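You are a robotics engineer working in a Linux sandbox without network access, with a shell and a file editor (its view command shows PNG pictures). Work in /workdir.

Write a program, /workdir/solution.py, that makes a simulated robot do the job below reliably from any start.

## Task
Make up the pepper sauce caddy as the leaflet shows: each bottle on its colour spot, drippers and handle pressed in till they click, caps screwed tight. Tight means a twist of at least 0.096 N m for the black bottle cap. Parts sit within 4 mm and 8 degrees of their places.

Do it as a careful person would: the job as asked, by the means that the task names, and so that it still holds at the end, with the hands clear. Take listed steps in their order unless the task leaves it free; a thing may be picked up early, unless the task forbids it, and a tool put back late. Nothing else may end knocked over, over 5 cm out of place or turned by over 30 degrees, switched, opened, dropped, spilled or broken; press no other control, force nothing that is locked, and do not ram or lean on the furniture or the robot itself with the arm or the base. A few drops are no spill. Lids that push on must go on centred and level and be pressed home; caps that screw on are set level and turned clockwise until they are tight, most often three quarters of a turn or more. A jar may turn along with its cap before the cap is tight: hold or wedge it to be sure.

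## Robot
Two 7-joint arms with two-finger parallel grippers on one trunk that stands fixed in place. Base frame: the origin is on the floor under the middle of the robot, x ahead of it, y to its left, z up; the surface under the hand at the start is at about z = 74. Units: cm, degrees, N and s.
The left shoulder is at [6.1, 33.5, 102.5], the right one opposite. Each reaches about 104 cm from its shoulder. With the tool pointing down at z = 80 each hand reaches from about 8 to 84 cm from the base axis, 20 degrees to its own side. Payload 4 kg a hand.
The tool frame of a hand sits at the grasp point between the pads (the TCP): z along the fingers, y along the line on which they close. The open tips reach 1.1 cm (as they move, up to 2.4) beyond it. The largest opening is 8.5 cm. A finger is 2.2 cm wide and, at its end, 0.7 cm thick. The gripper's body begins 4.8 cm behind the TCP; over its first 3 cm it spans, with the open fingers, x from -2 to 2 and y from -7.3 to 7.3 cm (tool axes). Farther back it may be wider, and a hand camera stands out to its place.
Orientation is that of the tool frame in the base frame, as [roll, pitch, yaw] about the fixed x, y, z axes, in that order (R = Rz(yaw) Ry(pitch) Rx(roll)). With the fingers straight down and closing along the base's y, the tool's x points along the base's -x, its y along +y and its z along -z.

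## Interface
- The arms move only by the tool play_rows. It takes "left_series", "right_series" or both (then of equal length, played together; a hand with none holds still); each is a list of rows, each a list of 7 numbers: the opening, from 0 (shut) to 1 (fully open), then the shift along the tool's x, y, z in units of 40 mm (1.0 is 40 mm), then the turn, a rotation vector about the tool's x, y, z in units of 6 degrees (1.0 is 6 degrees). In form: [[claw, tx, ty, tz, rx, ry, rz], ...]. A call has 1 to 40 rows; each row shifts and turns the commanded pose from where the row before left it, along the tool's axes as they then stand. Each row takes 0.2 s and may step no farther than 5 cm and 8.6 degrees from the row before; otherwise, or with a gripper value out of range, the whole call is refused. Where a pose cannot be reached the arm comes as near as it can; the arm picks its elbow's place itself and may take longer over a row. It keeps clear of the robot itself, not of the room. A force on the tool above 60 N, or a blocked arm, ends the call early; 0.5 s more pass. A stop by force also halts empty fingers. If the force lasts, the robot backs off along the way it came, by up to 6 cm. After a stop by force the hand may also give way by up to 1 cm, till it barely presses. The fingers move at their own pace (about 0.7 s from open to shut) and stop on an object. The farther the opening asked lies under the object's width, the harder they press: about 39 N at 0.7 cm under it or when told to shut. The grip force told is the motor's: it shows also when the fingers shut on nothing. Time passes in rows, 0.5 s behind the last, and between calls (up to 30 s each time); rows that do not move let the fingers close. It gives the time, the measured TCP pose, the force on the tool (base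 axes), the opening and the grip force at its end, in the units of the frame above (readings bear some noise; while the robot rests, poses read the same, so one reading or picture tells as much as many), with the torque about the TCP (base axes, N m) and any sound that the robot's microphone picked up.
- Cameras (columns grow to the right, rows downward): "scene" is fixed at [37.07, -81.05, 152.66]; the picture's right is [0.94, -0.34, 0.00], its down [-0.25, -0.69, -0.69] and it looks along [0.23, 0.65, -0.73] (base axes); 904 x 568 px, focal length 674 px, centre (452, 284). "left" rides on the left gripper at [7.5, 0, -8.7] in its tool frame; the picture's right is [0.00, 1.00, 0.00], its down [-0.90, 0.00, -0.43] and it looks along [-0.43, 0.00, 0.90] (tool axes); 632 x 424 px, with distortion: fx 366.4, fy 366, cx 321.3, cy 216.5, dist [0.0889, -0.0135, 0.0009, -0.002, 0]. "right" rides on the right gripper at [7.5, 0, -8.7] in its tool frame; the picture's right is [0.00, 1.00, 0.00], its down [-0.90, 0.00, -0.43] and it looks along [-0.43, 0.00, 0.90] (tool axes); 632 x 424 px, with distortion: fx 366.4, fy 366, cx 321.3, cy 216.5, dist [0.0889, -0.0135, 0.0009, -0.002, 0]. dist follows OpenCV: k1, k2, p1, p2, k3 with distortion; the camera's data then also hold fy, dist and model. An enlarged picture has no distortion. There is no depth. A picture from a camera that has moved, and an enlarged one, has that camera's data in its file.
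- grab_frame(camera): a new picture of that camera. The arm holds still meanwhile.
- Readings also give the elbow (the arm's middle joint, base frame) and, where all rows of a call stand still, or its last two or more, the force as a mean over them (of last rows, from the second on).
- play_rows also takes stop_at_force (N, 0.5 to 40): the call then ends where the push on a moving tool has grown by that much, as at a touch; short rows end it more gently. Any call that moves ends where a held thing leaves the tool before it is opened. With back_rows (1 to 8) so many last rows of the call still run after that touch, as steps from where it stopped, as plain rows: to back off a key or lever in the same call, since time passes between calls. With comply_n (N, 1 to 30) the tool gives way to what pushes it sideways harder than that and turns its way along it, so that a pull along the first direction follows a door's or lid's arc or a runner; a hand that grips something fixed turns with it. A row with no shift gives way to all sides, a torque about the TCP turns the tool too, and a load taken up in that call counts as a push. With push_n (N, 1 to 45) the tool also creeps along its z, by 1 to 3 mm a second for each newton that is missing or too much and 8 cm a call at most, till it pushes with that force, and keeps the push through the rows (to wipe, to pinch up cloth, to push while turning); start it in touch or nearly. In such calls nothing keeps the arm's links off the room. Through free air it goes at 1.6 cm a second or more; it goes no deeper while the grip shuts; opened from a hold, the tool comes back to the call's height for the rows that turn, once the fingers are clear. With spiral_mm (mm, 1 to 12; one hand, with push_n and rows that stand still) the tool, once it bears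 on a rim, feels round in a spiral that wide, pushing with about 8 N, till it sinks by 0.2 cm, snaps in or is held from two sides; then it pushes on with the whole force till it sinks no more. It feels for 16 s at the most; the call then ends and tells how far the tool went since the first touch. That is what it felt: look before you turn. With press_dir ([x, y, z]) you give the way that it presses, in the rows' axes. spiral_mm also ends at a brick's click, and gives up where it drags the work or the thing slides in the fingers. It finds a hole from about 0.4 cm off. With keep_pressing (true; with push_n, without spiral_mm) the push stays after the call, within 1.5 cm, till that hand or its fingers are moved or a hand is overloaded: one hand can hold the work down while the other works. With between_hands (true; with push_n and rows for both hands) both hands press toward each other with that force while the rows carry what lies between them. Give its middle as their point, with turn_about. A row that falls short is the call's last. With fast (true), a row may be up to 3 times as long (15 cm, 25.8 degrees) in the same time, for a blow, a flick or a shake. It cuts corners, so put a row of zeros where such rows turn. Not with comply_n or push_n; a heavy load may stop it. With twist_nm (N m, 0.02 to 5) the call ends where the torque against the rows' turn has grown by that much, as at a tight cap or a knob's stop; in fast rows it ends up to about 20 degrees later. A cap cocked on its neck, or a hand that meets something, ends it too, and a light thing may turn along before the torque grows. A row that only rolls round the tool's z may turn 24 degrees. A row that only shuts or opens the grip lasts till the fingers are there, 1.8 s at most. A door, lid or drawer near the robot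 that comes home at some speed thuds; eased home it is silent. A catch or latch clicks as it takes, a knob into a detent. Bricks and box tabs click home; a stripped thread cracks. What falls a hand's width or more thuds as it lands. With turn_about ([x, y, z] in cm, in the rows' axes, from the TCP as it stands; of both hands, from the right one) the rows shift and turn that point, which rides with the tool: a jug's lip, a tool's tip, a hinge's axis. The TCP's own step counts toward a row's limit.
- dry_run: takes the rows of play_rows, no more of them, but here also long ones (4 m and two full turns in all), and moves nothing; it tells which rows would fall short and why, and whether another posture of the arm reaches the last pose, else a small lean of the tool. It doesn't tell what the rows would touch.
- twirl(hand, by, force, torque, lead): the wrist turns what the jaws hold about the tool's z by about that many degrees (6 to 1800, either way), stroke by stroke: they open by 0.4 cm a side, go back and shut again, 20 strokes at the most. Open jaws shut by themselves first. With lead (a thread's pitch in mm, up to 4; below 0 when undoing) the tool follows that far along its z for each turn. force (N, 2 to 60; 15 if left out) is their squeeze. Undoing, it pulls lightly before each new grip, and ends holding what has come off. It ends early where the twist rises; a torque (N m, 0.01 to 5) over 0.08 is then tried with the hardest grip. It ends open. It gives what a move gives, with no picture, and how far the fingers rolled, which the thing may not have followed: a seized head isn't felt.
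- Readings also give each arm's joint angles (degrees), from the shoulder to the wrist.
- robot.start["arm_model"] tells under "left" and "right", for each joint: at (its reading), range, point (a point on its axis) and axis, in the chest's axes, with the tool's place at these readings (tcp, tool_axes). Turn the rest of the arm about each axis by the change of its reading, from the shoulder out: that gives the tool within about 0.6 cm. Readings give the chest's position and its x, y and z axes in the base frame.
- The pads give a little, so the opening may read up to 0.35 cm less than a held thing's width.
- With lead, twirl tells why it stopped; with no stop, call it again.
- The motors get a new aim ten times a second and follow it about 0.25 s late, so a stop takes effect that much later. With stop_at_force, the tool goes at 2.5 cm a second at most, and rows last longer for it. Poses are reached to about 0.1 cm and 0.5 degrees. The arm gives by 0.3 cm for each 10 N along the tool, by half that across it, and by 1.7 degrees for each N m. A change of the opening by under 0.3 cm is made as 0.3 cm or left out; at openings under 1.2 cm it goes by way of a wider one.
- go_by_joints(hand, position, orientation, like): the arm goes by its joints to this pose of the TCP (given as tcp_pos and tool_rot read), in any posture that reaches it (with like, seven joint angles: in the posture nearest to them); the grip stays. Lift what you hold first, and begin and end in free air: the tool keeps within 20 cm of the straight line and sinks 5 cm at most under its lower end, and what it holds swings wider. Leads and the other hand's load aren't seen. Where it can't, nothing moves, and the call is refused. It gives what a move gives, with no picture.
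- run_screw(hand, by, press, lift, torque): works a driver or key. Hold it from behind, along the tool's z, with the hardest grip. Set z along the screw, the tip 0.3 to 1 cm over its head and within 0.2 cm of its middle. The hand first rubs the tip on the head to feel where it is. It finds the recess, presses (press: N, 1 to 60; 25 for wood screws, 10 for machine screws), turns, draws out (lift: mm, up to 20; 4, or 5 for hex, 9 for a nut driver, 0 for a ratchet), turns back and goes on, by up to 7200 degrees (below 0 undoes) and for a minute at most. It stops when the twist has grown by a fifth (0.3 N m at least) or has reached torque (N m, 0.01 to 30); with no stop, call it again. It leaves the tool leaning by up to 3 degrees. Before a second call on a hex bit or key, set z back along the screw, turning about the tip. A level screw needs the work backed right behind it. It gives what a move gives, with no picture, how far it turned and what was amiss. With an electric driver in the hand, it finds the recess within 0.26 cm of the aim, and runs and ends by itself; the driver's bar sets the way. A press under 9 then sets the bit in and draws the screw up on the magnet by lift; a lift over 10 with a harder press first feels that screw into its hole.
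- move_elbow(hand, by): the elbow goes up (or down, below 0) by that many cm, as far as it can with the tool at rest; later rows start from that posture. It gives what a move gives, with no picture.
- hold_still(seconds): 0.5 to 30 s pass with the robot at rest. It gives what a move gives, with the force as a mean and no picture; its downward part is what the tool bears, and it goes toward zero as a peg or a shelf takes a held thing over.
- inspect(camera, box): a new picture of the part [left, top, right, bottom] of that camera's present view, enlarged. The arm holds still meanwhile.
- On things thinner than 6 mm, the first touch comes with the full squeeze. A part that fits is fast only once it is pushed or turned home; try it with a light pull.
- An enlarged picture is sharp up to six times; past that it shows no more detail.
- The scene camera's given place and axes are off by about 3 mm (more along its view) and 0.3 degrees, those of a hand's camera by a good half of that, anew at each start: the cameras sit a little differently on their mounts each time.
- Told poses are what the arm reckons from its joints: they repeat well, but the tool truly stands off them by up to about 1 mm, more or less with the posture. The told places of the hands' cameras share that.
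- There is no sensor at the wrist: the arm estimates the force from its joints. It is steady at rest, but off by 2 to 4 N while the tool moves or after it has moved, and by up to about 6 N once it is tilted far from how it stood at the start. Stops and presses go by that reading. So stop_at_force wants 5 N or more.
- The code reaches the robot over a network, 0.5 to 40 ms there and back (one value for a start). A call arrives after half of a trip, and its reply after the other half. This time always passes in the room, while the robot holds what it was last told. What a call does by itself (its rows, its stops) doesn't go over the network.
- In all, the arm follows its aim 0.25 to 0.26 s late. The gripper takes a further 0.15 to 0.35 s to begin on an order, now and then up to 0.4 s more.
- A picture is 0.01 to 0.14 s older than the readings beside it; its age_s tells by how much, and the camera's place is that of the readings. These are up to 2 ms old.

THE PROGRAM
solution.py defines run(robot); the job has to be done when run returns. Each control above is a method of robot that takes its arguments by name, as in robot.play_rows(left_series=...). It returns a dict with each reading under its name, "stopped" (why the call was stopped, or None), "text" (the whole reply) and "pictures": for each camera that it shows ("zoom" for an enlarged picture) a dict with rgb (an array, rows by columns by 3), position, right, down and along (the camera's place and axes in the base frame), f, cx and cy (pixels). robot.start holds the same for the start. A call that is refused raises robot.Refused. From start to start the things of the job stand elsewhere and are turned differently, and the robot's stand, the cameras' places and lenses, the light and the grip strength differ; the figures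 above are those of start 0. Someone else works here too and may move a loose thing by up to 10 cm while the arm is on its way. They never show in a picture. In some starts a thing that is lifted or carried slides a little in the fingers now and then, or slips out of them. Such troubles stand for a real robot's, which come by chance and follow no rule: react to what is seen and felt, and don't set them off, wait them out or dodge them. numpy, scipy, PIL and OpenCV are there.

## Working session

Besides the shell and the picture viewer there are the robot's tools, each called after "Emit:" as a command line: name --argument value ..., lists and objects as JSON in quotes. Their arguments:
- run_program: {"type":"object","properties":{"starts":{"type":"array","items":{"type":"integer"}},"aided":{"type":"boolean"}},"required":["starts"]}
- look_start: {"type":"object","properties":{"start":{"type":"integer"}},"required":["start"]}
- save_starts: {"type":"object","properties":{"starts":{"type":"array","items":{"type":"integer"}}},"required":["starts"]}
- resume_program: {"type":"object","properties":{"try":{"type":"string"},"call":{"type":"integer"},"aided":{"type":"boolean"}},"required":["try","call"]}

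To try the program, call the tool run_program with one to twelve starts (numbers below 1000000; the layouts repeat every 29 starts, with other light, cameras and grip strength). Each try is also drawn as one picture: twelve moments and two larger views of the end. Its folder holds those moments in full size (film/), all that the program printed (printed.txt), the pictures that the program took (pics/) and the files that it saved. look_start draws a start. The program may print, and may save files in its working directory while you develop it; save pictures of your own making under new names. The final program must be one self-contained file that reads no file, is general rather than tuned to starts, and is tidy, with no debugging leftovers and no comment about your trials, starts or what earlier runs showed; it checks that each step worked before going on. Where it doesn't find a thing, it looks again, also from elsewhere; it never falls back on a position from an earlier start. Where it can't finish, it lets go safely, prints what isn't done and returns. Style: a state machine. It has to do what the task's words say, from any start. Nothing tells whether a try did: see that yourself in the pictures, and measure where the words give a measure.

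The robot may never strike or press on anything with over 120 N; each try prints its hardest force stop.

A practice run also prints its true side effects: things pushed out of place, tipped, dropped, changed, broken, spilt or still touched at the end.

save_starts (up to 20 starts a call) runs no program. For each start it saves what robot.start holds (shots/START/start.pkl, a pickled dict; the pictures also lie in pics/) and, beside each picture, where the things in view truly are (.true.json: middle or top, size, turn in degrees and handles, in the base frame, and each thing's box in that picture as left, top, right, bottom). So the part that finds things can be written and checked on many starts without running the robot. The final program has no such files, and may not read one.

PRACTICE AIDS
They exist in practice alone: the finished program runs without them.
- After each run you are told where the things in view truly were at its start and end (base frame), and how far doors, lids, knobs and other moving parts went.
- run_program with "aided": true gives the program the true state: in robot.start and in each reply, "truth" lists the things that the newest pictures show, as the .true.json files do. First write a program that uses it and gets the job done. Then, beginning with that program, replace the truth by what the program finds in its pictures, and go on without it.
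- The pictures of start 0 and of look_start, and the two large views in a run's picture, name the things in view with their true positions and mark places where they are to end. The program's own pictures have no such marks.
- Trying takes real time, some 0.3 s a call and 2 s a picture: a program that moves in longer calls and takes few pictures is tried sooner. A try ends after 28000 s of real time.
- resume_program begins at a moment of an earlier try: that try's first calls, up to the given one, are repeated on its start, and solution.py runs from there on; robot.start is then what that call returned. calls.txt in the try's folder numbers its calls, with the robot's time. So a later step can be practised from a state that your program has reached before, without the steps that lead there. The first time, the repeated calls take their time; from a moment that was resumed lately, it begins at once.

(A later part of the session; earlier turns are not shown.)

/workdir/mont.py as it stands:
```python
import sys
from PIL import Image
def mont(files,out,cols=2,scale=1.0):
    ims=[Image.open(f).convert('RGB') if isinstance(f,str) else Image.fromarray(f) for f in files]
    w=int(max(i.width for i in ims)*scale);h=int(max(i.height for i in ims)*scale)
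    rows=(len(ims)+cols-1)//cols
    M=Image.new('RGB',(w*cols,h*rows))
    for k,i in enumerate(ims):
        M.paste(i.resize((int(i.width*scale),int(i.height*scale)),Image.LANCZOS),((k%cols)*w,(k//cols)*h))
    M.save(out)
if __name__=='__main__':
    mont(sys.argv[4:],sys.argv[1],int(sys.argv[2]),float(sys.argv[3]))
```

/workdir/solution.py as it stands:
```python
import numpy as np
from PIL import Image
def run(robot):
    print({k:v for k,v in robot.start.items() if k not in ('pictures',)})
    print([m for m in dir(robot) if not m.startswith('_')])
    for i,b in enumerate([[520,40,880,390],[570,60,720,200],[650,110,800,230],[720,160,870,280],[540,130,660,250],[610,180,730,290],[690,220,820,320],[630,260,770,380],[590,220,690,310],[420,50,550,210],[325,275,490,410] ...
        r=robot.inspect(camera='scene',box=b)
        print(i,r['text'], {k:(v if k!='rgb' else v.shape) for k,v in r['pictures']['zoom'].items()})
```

View /workdir/tmp/a.png

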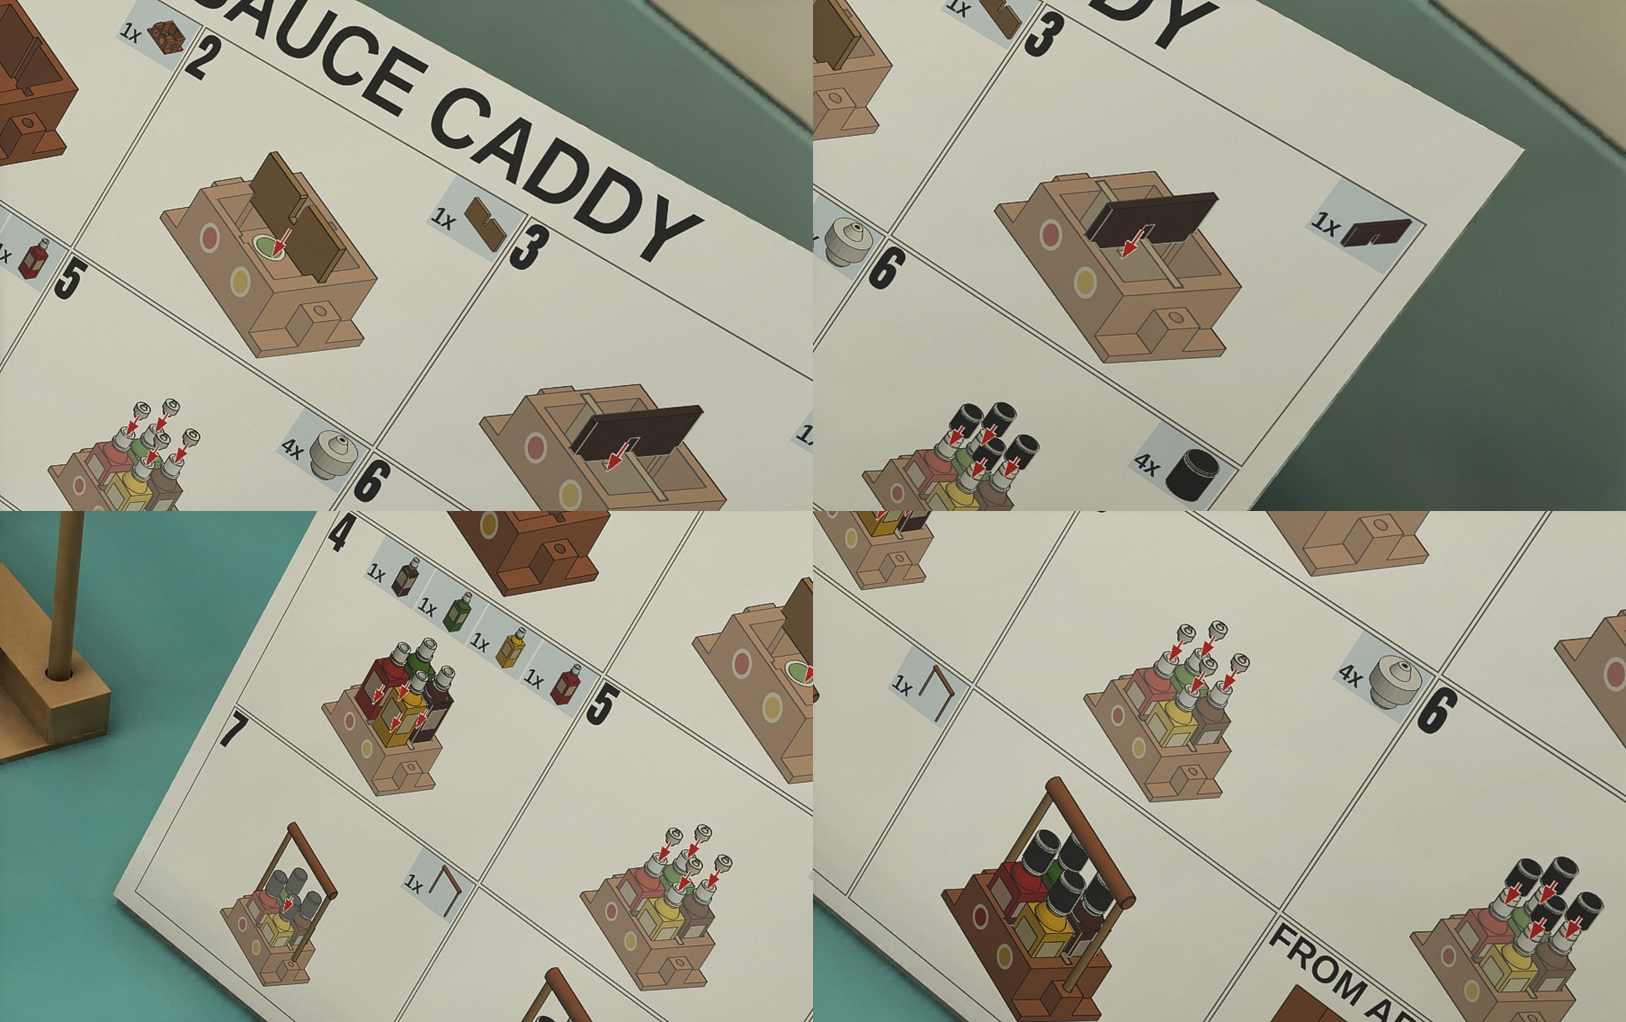

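View /workdir/tmp/b.png

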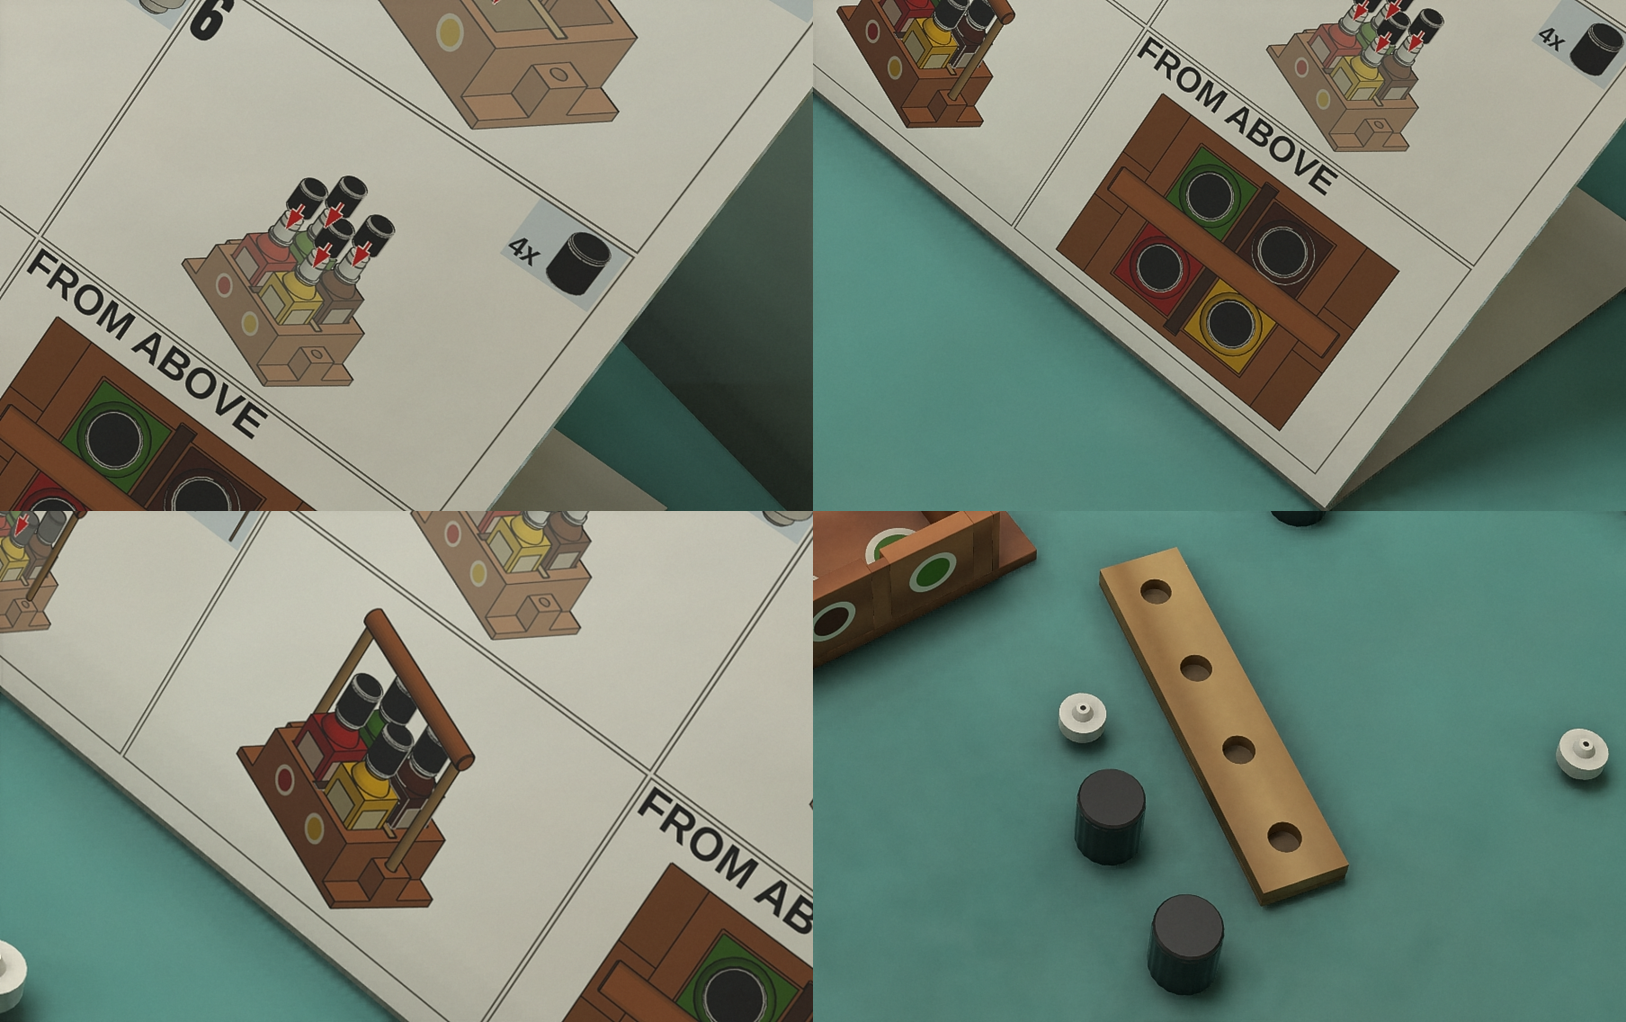

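View /workdir/tmp/c.png

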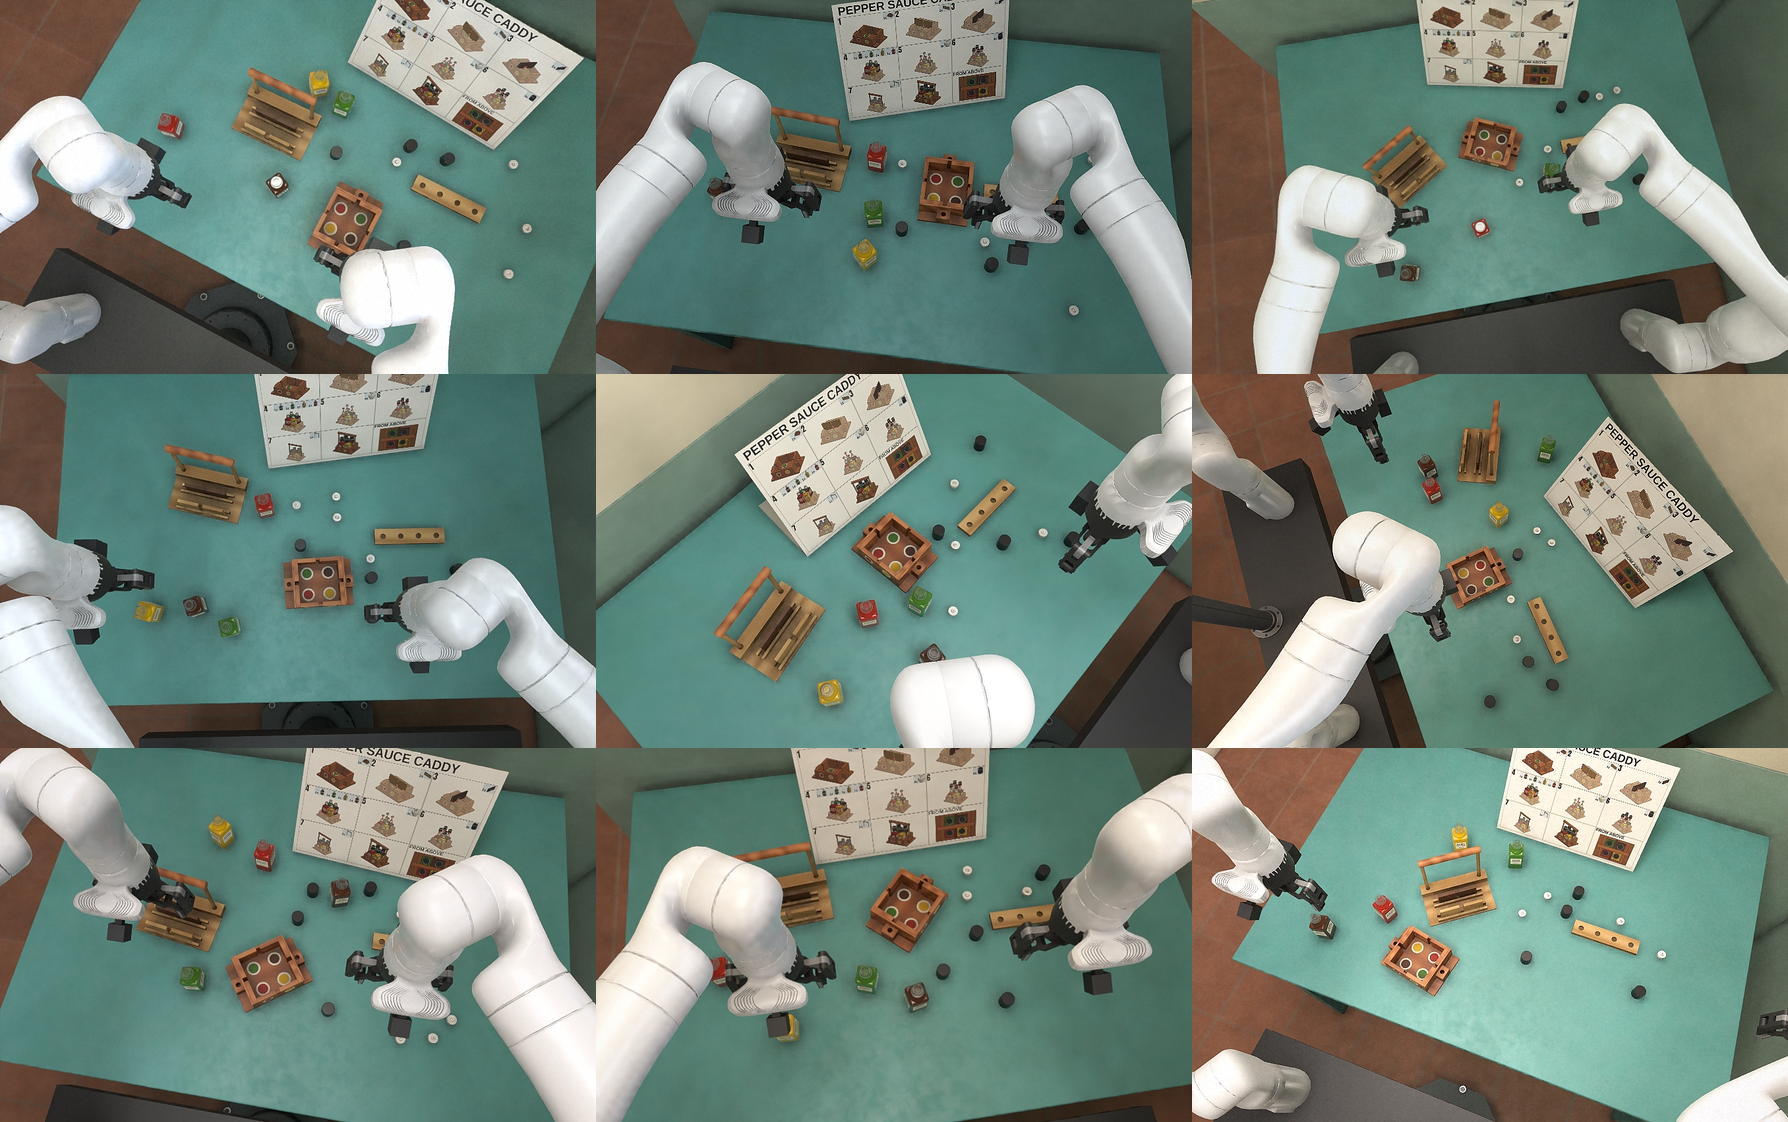

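```bash
cd /workdir; cat > stats.py <<'E'
import json,pickle,glob,numpy as np
for s in range(15):
    st=pickle.load(open(f'shots/{s}/start.pkl','rb'))
    th={}
    for c in ('scene','left','right'):
        for t in json.load(open(f'shots/{s}/pics/000_{c}.true.json'))['things']:
            th[(t['name'],tuple(t['centre']))]=t
    p=st['pictures']['scene']
    print('==',s,'cam',p['position'],p['f'],p['rgb'].shape,'L',st['left_tcp_pos'],st['left_tool_rot'],'R',st['right_tcp_pos'],st['right_tool_rot'],'chest',st['chest position'],st['chest axes'][0], st['pictures']['left']['f'], st['pictures']['left']['rgb'].shape)
    print('  '+'; '.join(f"{k[0].replace(' sauce bottle','').replace('black bottle ','').replace('white ','')} {t['centre'][0]},{t['centre'][1]} z{t['foot_top_z'][0]} y{t['yaw']:.0f}"+(f" t{t['tilt']}" if t['tilt'] else '') for k,t in sorted(th.items())))
    print('  ',{k[0]:t['size'] for k,t in sorted(th.items())}.values())
E
python3 stats.py; python3 mont.py tmp/c.png 3 0.66 shots/{10,11,12,13,14}/pics/000_scene.png
```

```text
== 0 cam [ 37.07 -81.05 152.66] 674.3 (568, 904, 3) L [44.54, 11.4, 106.17] [180.0, -0.1, 180.0] R [47.78, -25.93, 106.12] [-180.0, 0.0, -180.0] chest [-0.0, 0.01, 102.49] [1.0, -0.0002, 0.0] 366.4 (424, 632, 3)
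  cap 58.2,-40.7 z74.0 y31; cap 58.8,-47.2 z74.0 y-39; cap 71.0,-12.3 z74.0 y70; cap 74.2,-26.8 z74.0 y90; brown 63.6,-2.3 z74.0 y6; caddy handle 82.3,18.6 z74.4 y-86; gift caddy 51.1,-21.5 z74.0 y-168; green 58.2,16.8 z74.0 y-74; long pale divider 73.3,18.0 z74.4 y-86; red 52.6,28.5 z74.0 y-19; short dark divider 77.8,18.3 z74.4 y-86; dripper 59.1,-35.4 z74.0 y-75; dripper 65.8,-20.3 z74.0 y-119; dripper 76.8,-21.2 z74.0 y-129; dripper 79.2,-44.6 z74.0 y40; yellow 60.7,28.6 z74.0 y17
   dict_values([[3.0, 3.0, 3.2], [4.2, 4.2, 11.2], [16.2, 1.8, 15.9], [17.2, 11.9, 5.2], [4.2, 4.2, 11.2], [11.8, 0.8, 4.4], [4.2, 4.2, 11.2], [10.7, 0.8, 4.4], [2.1, 2.1, 2.0], [4.2, 4.2, 11.2]])
== 1 cam [ 41.93  -6.22 191.91] 739.4 (568, 904, 3) L [40.94, 20.9, 109.43] [-180.0, 0.0, 179.9] R [43.28, -15.79, 113.59] [-180.0, 0.2, -180.0] chest [0.01, 0.01, 102.48] [1.0, -0.0002, 0.0] 366.4 (424, 632, 3)
  cap 54.7,-27.3 z74.0 y143; cap 67.5,-3.0 z74.0 y103; cap 77.3,-18.3 z74.0 y11; cap 78.4,-27.6 z74.0 y154; brown 53.6,5.6 z74.0 y-116; caddy handle 72.3,13.7 z74.4 y-89; gift caddy 53.3,-12.7 z74.0 y180; green 78.3,0.8 z74.0 y-85; long pale divider 63.3,13.5 z74.4 y-89; red 54.7,35.0 z74.0 y-77; short dark divider 67.8,13.6 z74.4 y-89; dripper 60.2,-52.0 z74.0 y72; dripper 72.0,-51.5 z74.0 y-124; dripper 72.2,-17.0 z74.0 y42; dripper 84.7,-42.4 z74.0 y-61; yellow 80.3,8.3 z74.0 y-142
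   dict_values([[3.0, 3.0, 3.2], [4.2, 4.2, 11.2], [16.2, 1.8, 15.9], [17.2, 11.9, 5.2], [4.2, 4.2, 11.2], [11.8, 0.8, 4.4], [4.2, 4.2, 11.2], [10.7, 0.8, 4.4], [2.1, 2.1, 2.0], [4.2, 4.2, 11.2]])
== 2 cam [ 12.19  -2.59 191.07] 780.3 (568, 904, 3) L [41.32, 20.23, 111.85] [180.0, 0.0, 180.0] R [42.7, -17.0, 112.03] [180.0, 0.0, -179.9] chest [-0.01, 0.01, 102.48] [1.0, -0.0002, 0.0] 366.4 (424, 632, 3)
  cap 46.5,-20.6 z74.0 y157; cap 52.6,0.9 z74.0 y-80; cap 54.0,-27.9 z74.0 y-65; cap 58.3,-41.5 z74.0 y-154; brown 55.7,44.5 z74.0 y-106; caddy handle 72.3,25.7 z74.4 y-96; gift caddy 64.3,-8.7 z74.0 y179; green 54.7,7.7 z74.0 y13; long pale divider 63.3,26.6 z74.4 y-96; red 69.5,9.0 z74.0 y-96; short dark divider 67.8,26.2 z74.4 y-96; dripper 38.4,-39.2 z74.0 y157; dripper 51.9,-18.8 z74.0 y-136; dripper 69.9,2.7 z74.0 y97; dripper 77.0,-44.6 z74.0 y66; yellow 44.7,8.3 z74.0 y136
   dict_values([[3.0, 3.0, 3.2], [4.2, 4.2, 11.2], [16.2, 1.8, 15.9], [17.2, 11.9, 5.2], [4.2, 4.2, 11.2], [11.8, 0.8, 4.4], [4.2, 4.2, 11.2], [10.7, 0.8, 4.4], [2.1, 2.1, 2.0], [4.2, 4.2, 11.2]])
== 3 cam [ 30.95   3.56 190.6 ] 604.9 (568, 904, 3) L [40.83, 21.1, 113.45] [-180.0, 0.1, 180.0] R [43.28, -15.5, 108.01] [-180.0, 0.0, 180.0] chest [-0.01, -0.0, 102.49] [1.0, -0.0002, 0.0] 366.4 (424, 632, 3)
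  cap 46.2,-43.1 z74.0 y126; cap 58.5,-50.7 z74.0 y93; cap 72.2,-25.3 z74.0 y-165; cap 74.3,-32.7 z74.0 y-177; brown 31.2,26.4 z74.0 y-105; caddy handle 64.2,25.5 z74.4 y-57; gift caddy 64.2,-2.0 z74.0 y-115; green 52.2,-17.6 z74.0 y74; long pale divider 56.7,20.6 z74.4 y-57; red 39.9,5.1 z74.0 y14; short dark divider 60.5,23.0 z74.4 y-57; dripper 51.5,-8.4 z74.0 y-159; dripper 59.9,-18.6 z74.0 y122; dripper 73.5,-37.5 z74.0 y4; dripper 74.6,-43.2 z74.0 y-6; yellow 59.4,44.5 z74.0 y40
   dict_values([[3.0, 3.0, 3.2], [4.2, 4.2, 11.2], [16.2, 1.8, 15.9], [17.2, 11.9, 5.2], [4.2, 4.2, 11.2], [11.8, 0.8, 4.4], [4.2, 4.2, 11.2], [10.7, 0.8, 4.4], [2.1, 2.1, 2.0], [4.2, 4.2, 11.2]])
== 4 cam [ 42.36   7.58 180.51] 633.7 (568, 904, 3) L [50.1, 37.69, 110.05] [180.0, 0.1, 179.9] R [44.49, -11.63, 103.75] [-180.0, 0.0, -180.0] chest [0.0, 0.0, 102.47] [1.0, -0.0002, 0.0] 366.4 (424, 632, 3)
  cap 44.2,-11.3 z74.0 y-117; cap 54.2,-11.5 z74.0 y-21; cap 55.8,-33.5 z74.0 y36; cap 62.9,6.2 z74.0 y-107; brown 47.8,32.1 z74.0 y-72; caddy handle 81.8,29.2 z74.4 y-104; gift caddy 53.1,1.9 z74.0 y-87; green 42.6,23.8 z74.0 y12; long pale divider 73.1,31.4 z74.4 y-104; red 72.9,15.2 z74.0 y12; short dark divider 77.5,30.3 z74.4 y-104; dripper 59.2,-11.6 z74.0 y27; dripper 70.2,-3.4 z74.0 y0; dripper 73.7,7.0 z74.0 y119; dripper 75.8,-3.4 z74.0 y121; yellow 46.7,43.5 z74.0 y72
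   dict_values([[3.0, 3.0, 3.2], [4.2, 4.2, 11.2], [16.2, 1.8, 15.9], [17.2, 11.9, 5.2], [4.2, 4.2, 11.2], [11.8, 0.8, 4.4], [4.2, 4.2, 11.2], [10.7, 0.8, 4.4], [2.1, 2.1, 2.0], [4.2, 4.2, 11.2]])
== 5 cam [ 43.53  24.09 176.69] 703.0 (568, 904, 3) L [42.14, 18.44, 109.11] [-179.9, 0.1, -180.0] R [42.23, -18.22, 108.99] [180.0, 0.0, -180.0] chest [0.01, 0.0, 102.47] [1.0, -0.0002, 0.0] 366.4 (424, 632, 3)
  cap 44.5,-38.6 z74.0 y124; cap 55.9,-26.8 z74.0 y10; cap 69.0,-18.1 z74.0 y138; cap 78.1,-45.0 z74.0 y-32; brown 50.0,6.2 z74.0 y170; caddy handle 83.7,25.0 z74.4 y-78; gift caddy 73.4,-7.3 z74.0 y-178; green 60.3,-1.5 z74.0 y13; long pale divider 74.9,23.2 z74.4 y-78; red 66.7,8.4 z74.0 y-124; short dark divider 79.3,24.1 z74.4 y-78; dripper 50.6,-35.4 z74.0 y14; dripper 53.7,-5.7 z74.0 y89; dripper 63.9,-18.4 z74.0 y-59; dripper 75.1,-31.3 z74.0 y58; yellow 60.5,25.6 z74.0 y-34
   dict_values([[3.0, 3.0, 3.2], [4.2, 4.2, 11.2], [16.2, 1.8, 15.9], [17.2, 11.9, 5.2], [4.2, 4.2, 11.2], [11.8, 0.8, 4.4], [4.2, 4.2, 11.2], [10.7, 0.8, 4.4], [2.1, 2.1, 2.0], [4.2, 4.2, 11.2]])
== 6 cam [ 46.89 -33.71 177.32] 556.7 (568, 904, 3) L [42.19, 18.22, 107.07] [180.0, 0.0, -180.0] R [41.39, -20.07, 109.93] [180.0, 0.1, -180.0] chest [-0.02, 0.0, 102.48] [1.0, 0.0, 0.0] 366.4 (424, 632, 3)
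  cap 43.3,-42.9 z74.0 y-43; cap 56.6,-37.7 z74.0 y14; cap 60.0,-45.5 z74.0 y-100; cap 66.1,-9.4 z74.0 y-92; brown 51.7,25.1 z74.0 y102; caddy handle 72.4,23.4 z74.4 y-118; gift caddy 52.5,-10.8 z74.0 y-177; green 87.1,16.9 z74.0 y-128; long pale divider 64.5,27.6 z74.4 y-118; red 50.4,17.6 z74.0 y7; short dark divider 68.4,25.5 z74.4 y-118; dripper 56.2,-31.2 z74.0 y-71; dripper 59.1,-20.5 z74.0 y21; dripper 74.3,-4.8 z74.0 y91; dripper 76.7,-9.9 z74.0 y86; yellow 65.4,3.2 z74.0 y-70
   dict_values([[3.0, 3.0, 3.2], [4.2, 4.2, 11.2], [16.2, 1.8, 15.9], [17.2, 11.9, 5.2], [4.2, 4.2, 11.2], [11.8, 0.8, 4.4], [4.2, 4.2, 11.2], [10.7, 0.8, 4.4], [2.1, 2.1, 2.0], [4.2, 4.2, 11.2]])
== 7 cam [ 25.58  -5.97 175.27] 665.2 (568, 904, 3) L [49.43, 22.52, 106.16] [-179.9, -0.1, -180.0] R [42.53, -17.44, 107.89] [-180.0, -0.1, 179.9] chest [0.01, 0.01, 102.46] [1.0, -0.0002, 0.0] 366.4 (424, 632, 3)
  cap 41.8,-9.7 z74.0 y-105; cap 62.5,0.6 z74.0 y27; cap 70.4,-1.8 z74.0 y-161; cap 73.0,-15.8 z74.0 y79; brown 69.5,-8.5 z74.0 y-72; caddy handle 62.8,28.3 z74.4 y-99; gift caddy 48.1,5.1 z74.0 y-55; green 43.3,21.4 z74.0 y6; long pale divider 53.9,29.6 z74.4 y-99; red 76.4,11.2 z74.0 y-98; short dark divider 58.3,28.9 z74.4 y-99; dripper 38.1,-26.4 z74.0 y-46; dripper 39.4,-33.5 z74.0 y-119; dripper 44.1,-37.5 z74.0 y167; dripper 67.5,-23.9 z74.0 y-117; yellow 81.3,23.3 z74.0 y150
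   dict_values([[3.0, 3.0, 3.2], [4.2, 4.2, 11.2], [16.2, 1.8, 15.9], [17.2, 11.9, 5.2], [4.2, 4.2, 11.2], [11.8, 0.8, 4.4], [4.2, 4.2, 11.2], [10.7, 0.8, 4.4], [2.1, 2.1, 2.0], [4.2, 4.2, 11.2]])
== 8 cam [ 20.49   5.82 177.72] 740.7 (568, 904, 3) L [42.33, 18.15, 106.42] [-179.9, -0.1, -179.9] R [40.76, -21.29, 110.62] [-180.0, 0.0, 179.9] chest [0.01, -0.0, 102.49] [1.0, -0.0002, 0.0] 366.4 (424, 632, 3)
  cap 41.3,-22.0 z74.0 y-106; cap 49.5,-9.8 z74.0 y176; cap 57.3,-18.8 z74.0 y87; cap 70.1,-37.6 z74.0 y94; brown 44.1,-2.8 z74.0 y-78; caddy handle 76.1,22.8 z74.4 y-86; gift caddy 65.7,-4.6 z74.0 y-42; green 49.5,6.8 z74.0 y161; long pale divider 67.1,22.1 z74.4 y-86; red 55.7,37.2 z74.0 y97; short dark divider 71.6,22.4 z74.4 y-86; dripper 43.7,-43.1 z74.0 y115; dripper 65.9,-32.8 z74.0 y-136; dripper 66.9,-18.7 z74.0 y165; dripper 73.4,-20.1 z74.0 y67; yellow 41.7,24.5 z74.0 y87
   dict_values([[3.0, 3.0, 3.2], [4.2, 4.2, 11.2], [16.2, 1.8, 15.9], [17.2, 11.9, 5.2], [4.2, 4.2, 11.2], [11.8, 0.8, 4.4], [4.2, 4.2, 11.2], [10.7, 0.8, 4.4], [2.1, 2.1, 2.0], [4.2, 4.2, 11.2]])
== 9 cam [ 18.54 -13.13 185.36] 663.8 (568, 904, 3) L [41.18, 35.47, 108.42] [-180.0, 0.0, -180.0] R [46.74, -57.48, 108.46] [-180.0, 0.0, 180.0] chest [-0.0, -0.01, 102.49] [1.0, 0.0, 0.0] 366.4 (424, 632, 3)
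  cap 56.5,-8.9 z74.0 y35; cap 57.9,-38.8 z74.0 y4; cap 73.1,-14.9 z74.0 y-92; cap 79.8,-16.3 z74.0 y99; brown 44.9,44.3 z74.0 y101; caddy handle 70.4,17.5 z74.4 y-53; gift caddy 46.1,17.2 z74.0 y79; green 83.6,3.7 z74.0 y-72; long pale divider 63.3,12.0 z74.4 y-53; red 55.3,31.0 z74.0 y159; short dark divider 66.8,14.8 z74.4 y-53; dripper 68.4,-3.7 z74.0 y-45; dripper 70.1,-42.2 z74.0 y163; dripper 75.6,-29.5 z74.0 y33; dripper 76.0,-8.5 z74.0 y-74; yellow 82.9,20.4 z74.0 y-153
   dict_values([[3.0, 3.0, 3.2], [4.2, 4.2, 11.2], [16.2, 1.8, 15.9], [17.2, 11.9, 5.2], [4.2, 4.2, 11.2], [11.8, 0.8, 4.4], [4.2, 4.2, 11.2], [10.7, 0.8, 4.4], [2.1, 2.1, 2.0], [4.2, 4.2, 11.2]])
== 10 cam [ 32.78  32.66 182.54] 533.6 (568, 904, 3) L [53.09, 40.64, 104.84] [180.0, 0.1, -180.0] R [36.53, -8.99, 113.69] [180.0, 0.0, -180.0] chest [0.0, 0.0, 102.47] [1.0, 0.0, 0.0] 366.4 (424, 632, 3)
  cap 41.2,-13.0 z74.0 y64; cap 46.0,-6.9 z74.0 y-77; cap 51.4,-20.4 z74.0 y37; cap 69.9,-19.3 z74.0 y79; brown 61.2,29.8 z74.0 y-1; caddy handle 82.8,20.9 z74.4 y-91; gift caddy 44.9,9.4 z74.0 y-57; green 38.9,41.4 z74.0 y-163; long pale divider 73.8,21.2 z74.4 y-91; red 75.8,36.4 z74.0 y165; short dark divider 78.3,21.1 z74.4 y-91; dripper 51.8,-28.7 z74.0 y-180; dripper 59.1,-3.8 z74.0 y-120; dripper 67.3,13.9 z74.0 y137; dripper 72.1,-26.9 z74.0 y-2; yellow 53.1,44.1 z74.0 y138
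   dict_values([[3.0, 3.0, 3.2], [4.2, 4.2, 11.2], [16.2, 1.8, 15.9], [17.2, 11.9, 5.2], [4.2, 4.2, 11.2], [11.8, 0.8, 4.4], [4.2, 4.2, 11.2], [10.7, 0.8, 4.4], [2.1, 2.1, 2.0], [4.2, 4.2, 11.2]])
== 11 cam [ 16.17  16.78 217.5 ] 780.3 (568, 904, 3) L [42.53, 17.44, 106.54] [180.0, 0.0, 180.0] R [42.35, -17.88, 106.85] [180.0, 0.0, 180.0] chest [0.01, -0.01, 102.47] [1.0, -0.0002, 0.0] 366.4 (424, 632, 3)
  cap 29.9,-35.0 z74.0 y174; cap 44.2,-35.7 z74.0 y22; cap 67.7,-25.9 z74.0 y-45; cap 69.4,-31.1 z74.0 y-6; brown 81.8,27.4 z74.0 y74; caddy handle 71.4,23.2 z74.4 y-105; dripper rack 60.0,-32.0 z74.0 y-90; gift caddy 52.5,-4.4 z74.0 y-16; green 39.2,14.6 z74.0 y132; long pale divider 62.7,25.6 z74.4 y-105; red 51.0,34.0 z74.0 y44; short dark divider 67.1,24.4 z74.4 y-105; dripper 47.1,-17.6 z74.0 y148; dripper 50.0,8.3 z74.0 y166; dripper 67.7,-9.1 z74.0 y-72; yellow 45.9,27.3 z74.0 y-177
   dict_values([[3.0, 3.0, 3.2], [4.2, 4.2, 11.2], [16.2, 1.8, 15.9], [18.0, 4.0, 1.2], [17.2, 11.9, 5.2], [4.2, 4.2, 11.2], [11.8, 0.8, 4.4], [4.2, 4.2, 11.2], [10.7, 0.8, 4.4], [2.1, 2.1, 2.0], [4.2, 4.2, 11.2]])
== 12 cam [ 32.82  74.75 143.96] 607.0 (568, 904, 3) L [51.46, 17.52, 104.33] [-179.9, 0.1, -180.0] R [51.33, -17.87, 103.01] [-180.0, 0.1, 179.9] chest [-0.01, -0.0, 102.48] [1.0, -0.0002, 0.0] 366.4 (424, 632, 3)
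  cap 44.5,-23.2 z74.0 y-95; cap 52.2,-51.5 z74.0 y162; cap 68.2,-10.2 z74.0 y-172; cap 70.2,-42.2 z74.0 y39; brown 56.5,41.9 z74.0 y34; caddy handle 69.6,17.4 z74.4 y-94; gift caddy 48.6,-7.2 z74.0 y-132; green 70.0,35.2 z74.0 y-7; long pale divider 60.6,17.9 z74.4 y-94; red 80.3,23.2 z74.0 y-151; short dark divider 65.1,17.7 z74.4 y-94; dripper 52.6,6.9 z74.0 y-6; dripper 54.3,-28.9 z74.0 y-4; dripper 69.2,-15.0 z74.0 y-70; dripper 71.4,-19.8 z74.0 y169; yellow 38.9,40.7 z74.0 y104
   dict_values([[3.0, 3.0, 3.2], [4.2, 4.2, 11.2], [16.2, 1.8, 15.9], [17.2, 11.9, 5.2], [4.2, 4.2, 11.2], [11.8, 0.8, 4.4], [4.2, 4.2, 11.2], [10.7, 0.8, 4.4], [2.1, 2.1, 2.0], [4.2, 4.2, 11.2]])
== 13 cam [ 40.89 -21.1  179.47] 595.1 (568, 904, 3) L [39.34, 23.94, 110.39] [180.0, 0.1, -179.9] R [37.34, -4.52, 104.93] [180.0, 0.0, -180.0] chest [0.01, 0.01, 102.49] [1.0, 0.0, 0.0] 366.4 (424, 632, 3)
  cap 36.6,-21.8 z74.0 y-165; cap 60.1,-35.3 z74.0 y-100; cap 68.1,4.0 z74.0 y-66; cap 72.5,-11.1 z74.0 y-64; brown 44.4,44.1 z74.0 y-15; caddy handle 68.1,32.7 z74.4 y-114; gift caddy 51.3,6.6 z74.0 y123; green 78.9,3.0 z74.0 y133; long pale divider 59.9,36.3 z74.4 y-114; red 75.7,11.5 z74.0 y141; short dark divider 64.0,34.5 z74.4 y-114; dripper 50.2,-7.2 z74.0 y-39; dripper 58.0,-16.3 z74.0 y5; dripper 72.9,-24.4 z74.0 y27; dripper 82.7,-16.5 z74.0 y78; yellow 73.5,49.9 z74.0 y-13
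   dict_values([[3.0, 3.0, 3.2], [4.2, 4.2, 11.2], [16.2, 1.8, 15.9], [17.2, 11.9, 5.2], [4.2, 4.2, 11.2], [11.8, 0.8, 4.4], [4.2, 4.2, 11.2], [10.7, 0.8, 4.4], [2.1, 2.1, 2.0], [4.2, 4.2, 11.2]])
== 14 cam [ 26.39 -36.65 213.18] 780.3 (568, 904, 3) L [43.13, 33.1, 111.25] [180.0, 0.1, -180.0] R [45.54, -6.53, 108.97] [180.0, 0.1, -180.0] chest [-0.01, -0.01, 102.48] [1.0, -0.0002, 0.0] 366.4 (424, 632, 3)
  cap 39.7,-8.8 z74.0 y-31; cap 48.7,-10.4 z74.0 y20; cap 58.1,3.6 z74.0 y101; cap 65.0,-35.7 z74.0 y0; brown 45.2,49.5 z74.0 y-156; caddy handle 64.7,28.4 z74.4 y-78; gift caddy 43.2,5.7 z74.0 y9; green 43.7,25.4 z74.0 y-172; long pale divider 55.9,26.5 z74.4 y-78; red 41.9,39.4 z74.0 y-22; short dark divider 60.3,27.5 z74.4 y-78; dripper 54.3,-29.8 z74.0 y72; dripper 56.9,-9.5 z74.0 y20; dripper 65.1,-24.4 z74.0 y-153; dripper 75.1,-6.9 z74.0 y-38; yellow 79.0,38.6 z74.0 y129
   dict_values([[3.0, 3.0, 3.2], [4.2, 4.2, 11.2], [16.2, 1.8, 15.9], [17.2, 11.9, 5.2], [4.2, 4.2, 11.2], [11.8, 0.8, 4.4], [4.2, 4.2, 11.2], [10.7, 0.8, 4.4], [2.1, 2.1, 2.0], [4.2, 4.2, 11.2]])
```

View /workdir/tmp/c.png

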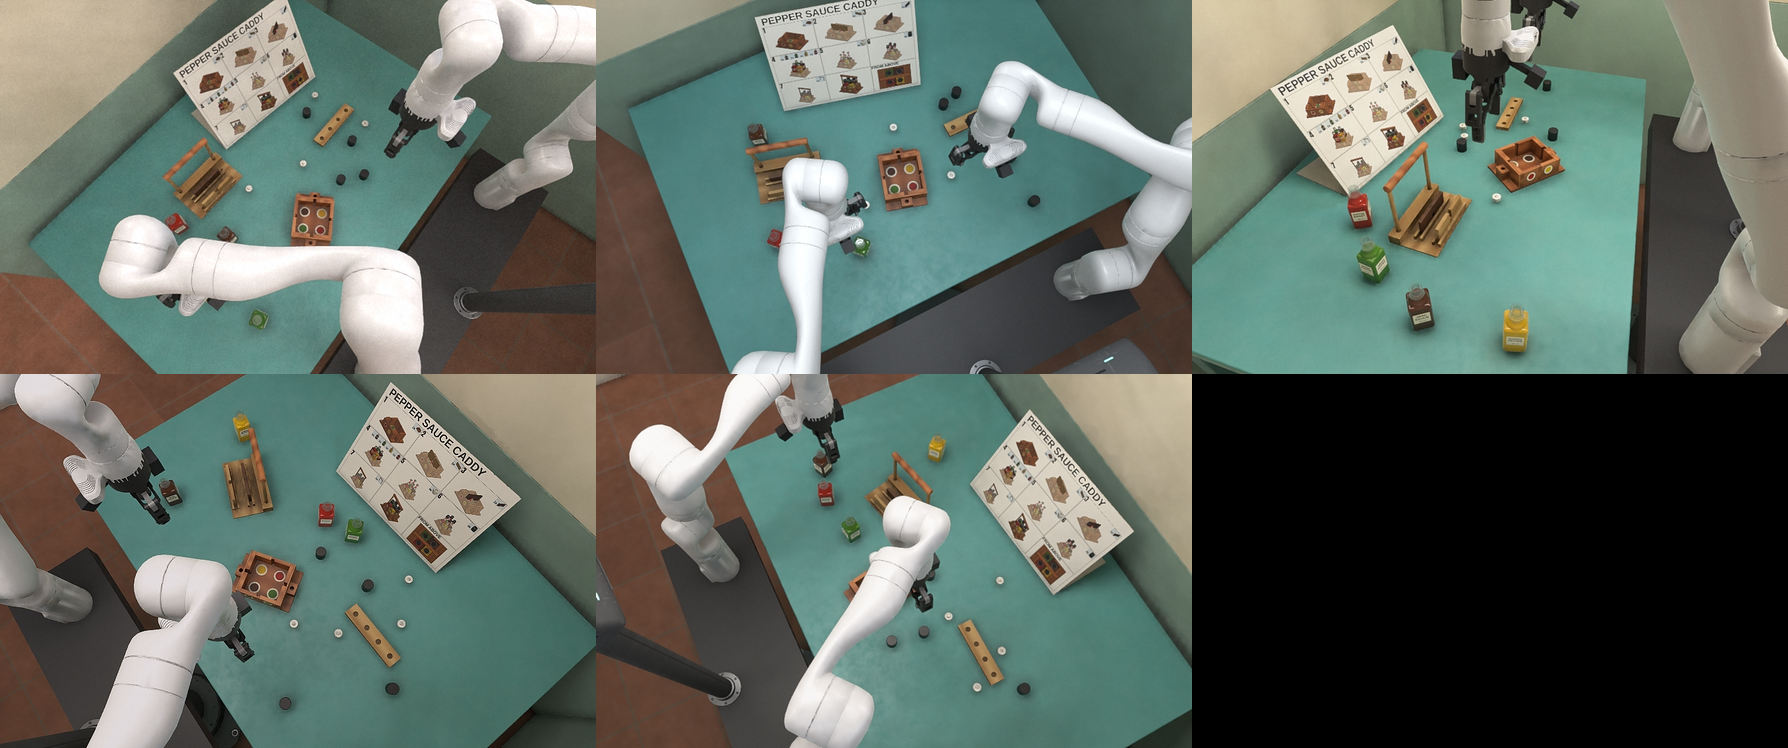

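```bash
cd /workdir; mkdir -p exp; cat > exp/base.py <<'E'
import numpy as np, pickle, time
from scipy.spatial.transform import Rotation as Rot
def rpy(r): return Rot.from_euler('xyz',r,degrees=True).as_matrix()
def down(yaw,tx=0,ty=0):
    return Rot.from_euler('z',yaw,degrees=True).as_matrix()@np.diag([-1.,1,-1])@Rot.from_euler('xy',[tx,ty],degrees=True).as_matrix()
class Bot:
    def __init__(s,robot):
        s.r=robot; s.last=robot.start; s.op={h:robot.start[h+'_gripper_width']/8.5 for h in('left','right')}; s.n=0
        s.op={h:min(1,v) for h,v in s.op.items()}
    def pose(s,h): return np.array(s.last[h+'_tcp_pos']),rpy(s.last[h+'_tool_rot'])
    def rows(s,h,p,R,step=4.5,ang=8,op=None):
        p0,R0=s.pose(h); rv=Rot.from_matrix(R0.T@R).as_rotvec(); d=np.array(p,float)-p0
        n=max(1,int(np.ceil(max(np.linalg.norm(d)/step,np.degrees(np.linalg.norm(rv))/ang))))
        if op is not None: s.op[h]=op
        out=[]
        for i in range(n):
            Ri=R0@Rot.from_rotvec(rv*i/n).as_matrix()
            out.append([s.op[h]]+list(Ri.T@d/n/4)+list(np.degrees(rv)/n/6))
        return [[float(x) for x in r] for r in out]
    def play(s,h,rows,**k):
        s.last=s.r.play_rows(**{h+'_series':rows},**k); return s.last
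    def move(s,h,p,R,step=4.5,ang=8,op=None,**k):
        t=time.time()
        r=s.play(h,s.rows(h,p,R,step,ang,op),**k)
        p1,R1=s.pose(h)
        print(h,'to',np.round(p,2),'err',np.round(p1-p,2),round(np.degrees(Rot.from_matrix(R1.T@R).magnitude()),2),'J',r[h+'_joint angles'],'F',r[h+'_ft_force'],r['stopped'],list(r['pictures']),'t',r['clock'],round(time.time()-t,1))
        return r
    def grip(s,h,w):
        s.op[h]=w/8.5; r=s.play(h,[[s.op[h],0,0,0,0,0,0]]); print('grip',w,r[h+'_gripper_width'],r[h+'_grasp_force']); return r
    def save(s,name,pic,h=None):
        d=dict(pic); 
        if h: d['tcp']=s.pose(h)
        pickle.dump(d,open(name+'.pkl','wb'))
    def shot(s,h,name):
        r=s.r.grab_frame(camera=h); s.save(name,r['pictures'][h],h if h!='scene' else None); return r['pictures'][h]
    def zoom(s,h,name,box):
        r=s.r.inspect(camera=h,box=[int(b) for b in box]); s.save(name,r['pictures']['zoom'],h if h!='scene' else None); return r['pictures']['zoom']
    def look(s,h,target,dist,yaw,elev):
        "camera axis passes through target, elev degrees below the horizontal"
        R=down(yaw,0,-(64.6-elev))
        along=R@np.array([-.43,0,.903]); cam=np.array(target)-dist*along
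        return s.move(h,cam-R@np.array([7.5,0,-8.7]),R)
E
cat > exp/e1.py <<'E'
def run(robot):
    b=Bot(robot)
    r=b.move('left',[44,22,108],down(0))
    print(r['text']); print({k:v for k,v in r.items() if k not in('text','pictures','truth')})
    print(robot.dry_run(left_series=[[1,0,0,0,0,0,-10]])['text'])
    print(robot.dry_run(left_series=[[1,0,0,0,0,0,10]])['text'])
    print(robot.dry_run(left_series=[[1,-10,0,5,0,0,0]])['text'])
    # caddy by the right hand
    b.look('right',[51.1,-21.5,77],26,12,64.6); b.shot('right','c1'); b.zoom('right','c1z',[160,90,480,330])
    b.look('right',[51.1,-21.5,77],28,12,90); b.shot('right','c2'); b.zoom('right','c2z',[160,90,480,330])
    b.look('right',[51.1,-21.5,77],28,-40,55); b.shot('right','c3'); b.zoom('right','c3z',[160,90,480,330])
    b.look('right',[51.1,-21.5,77],28,-78,64.6); b.shot('right','c4'); b.zoom('right','c4z',[160,90,480,330])
    b.move('right',[50,-40,100],down(0))
    b.look('right',[59,-38,75],22,0,30); b.zoom('right','d1z',[240,160,400,270])
    b.look('right',[59,-38,75],20,0,64.6); b.zoom('right','d2z',[240,160,400,270])
    b.look('left',[77.8,18.3,80],36,4,50); b.shot('left','r1'); b.zoom('left','r1z',[160,90,480,330])
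    b.look('left',[77.8,18.3,78],30,4,70); b.shot('left','r2'); b.zoom('left','r2z',[160,90,480,330])
    b.look('left',[77.8,18.3,78],34,-80,55); b.shot('left','r3'); b.zoom('left','r3z',[160,90,480,330])
    b.move('left',[50,22,108],down(0))
    b.look('left',[58.2,16.8,80],28,16,25); b.shot('left','b1'); b.zoom('left','b1z',[180,110,460,310])
    b.look('left',[58.2,16.8,83],22,16,64.6); b.shot('left','b2'); b.zoom('left','b2z',[200,130,440,310])
E
cat exp/base.py exp/e1.py > solution.py
```

```text
(no output)
```

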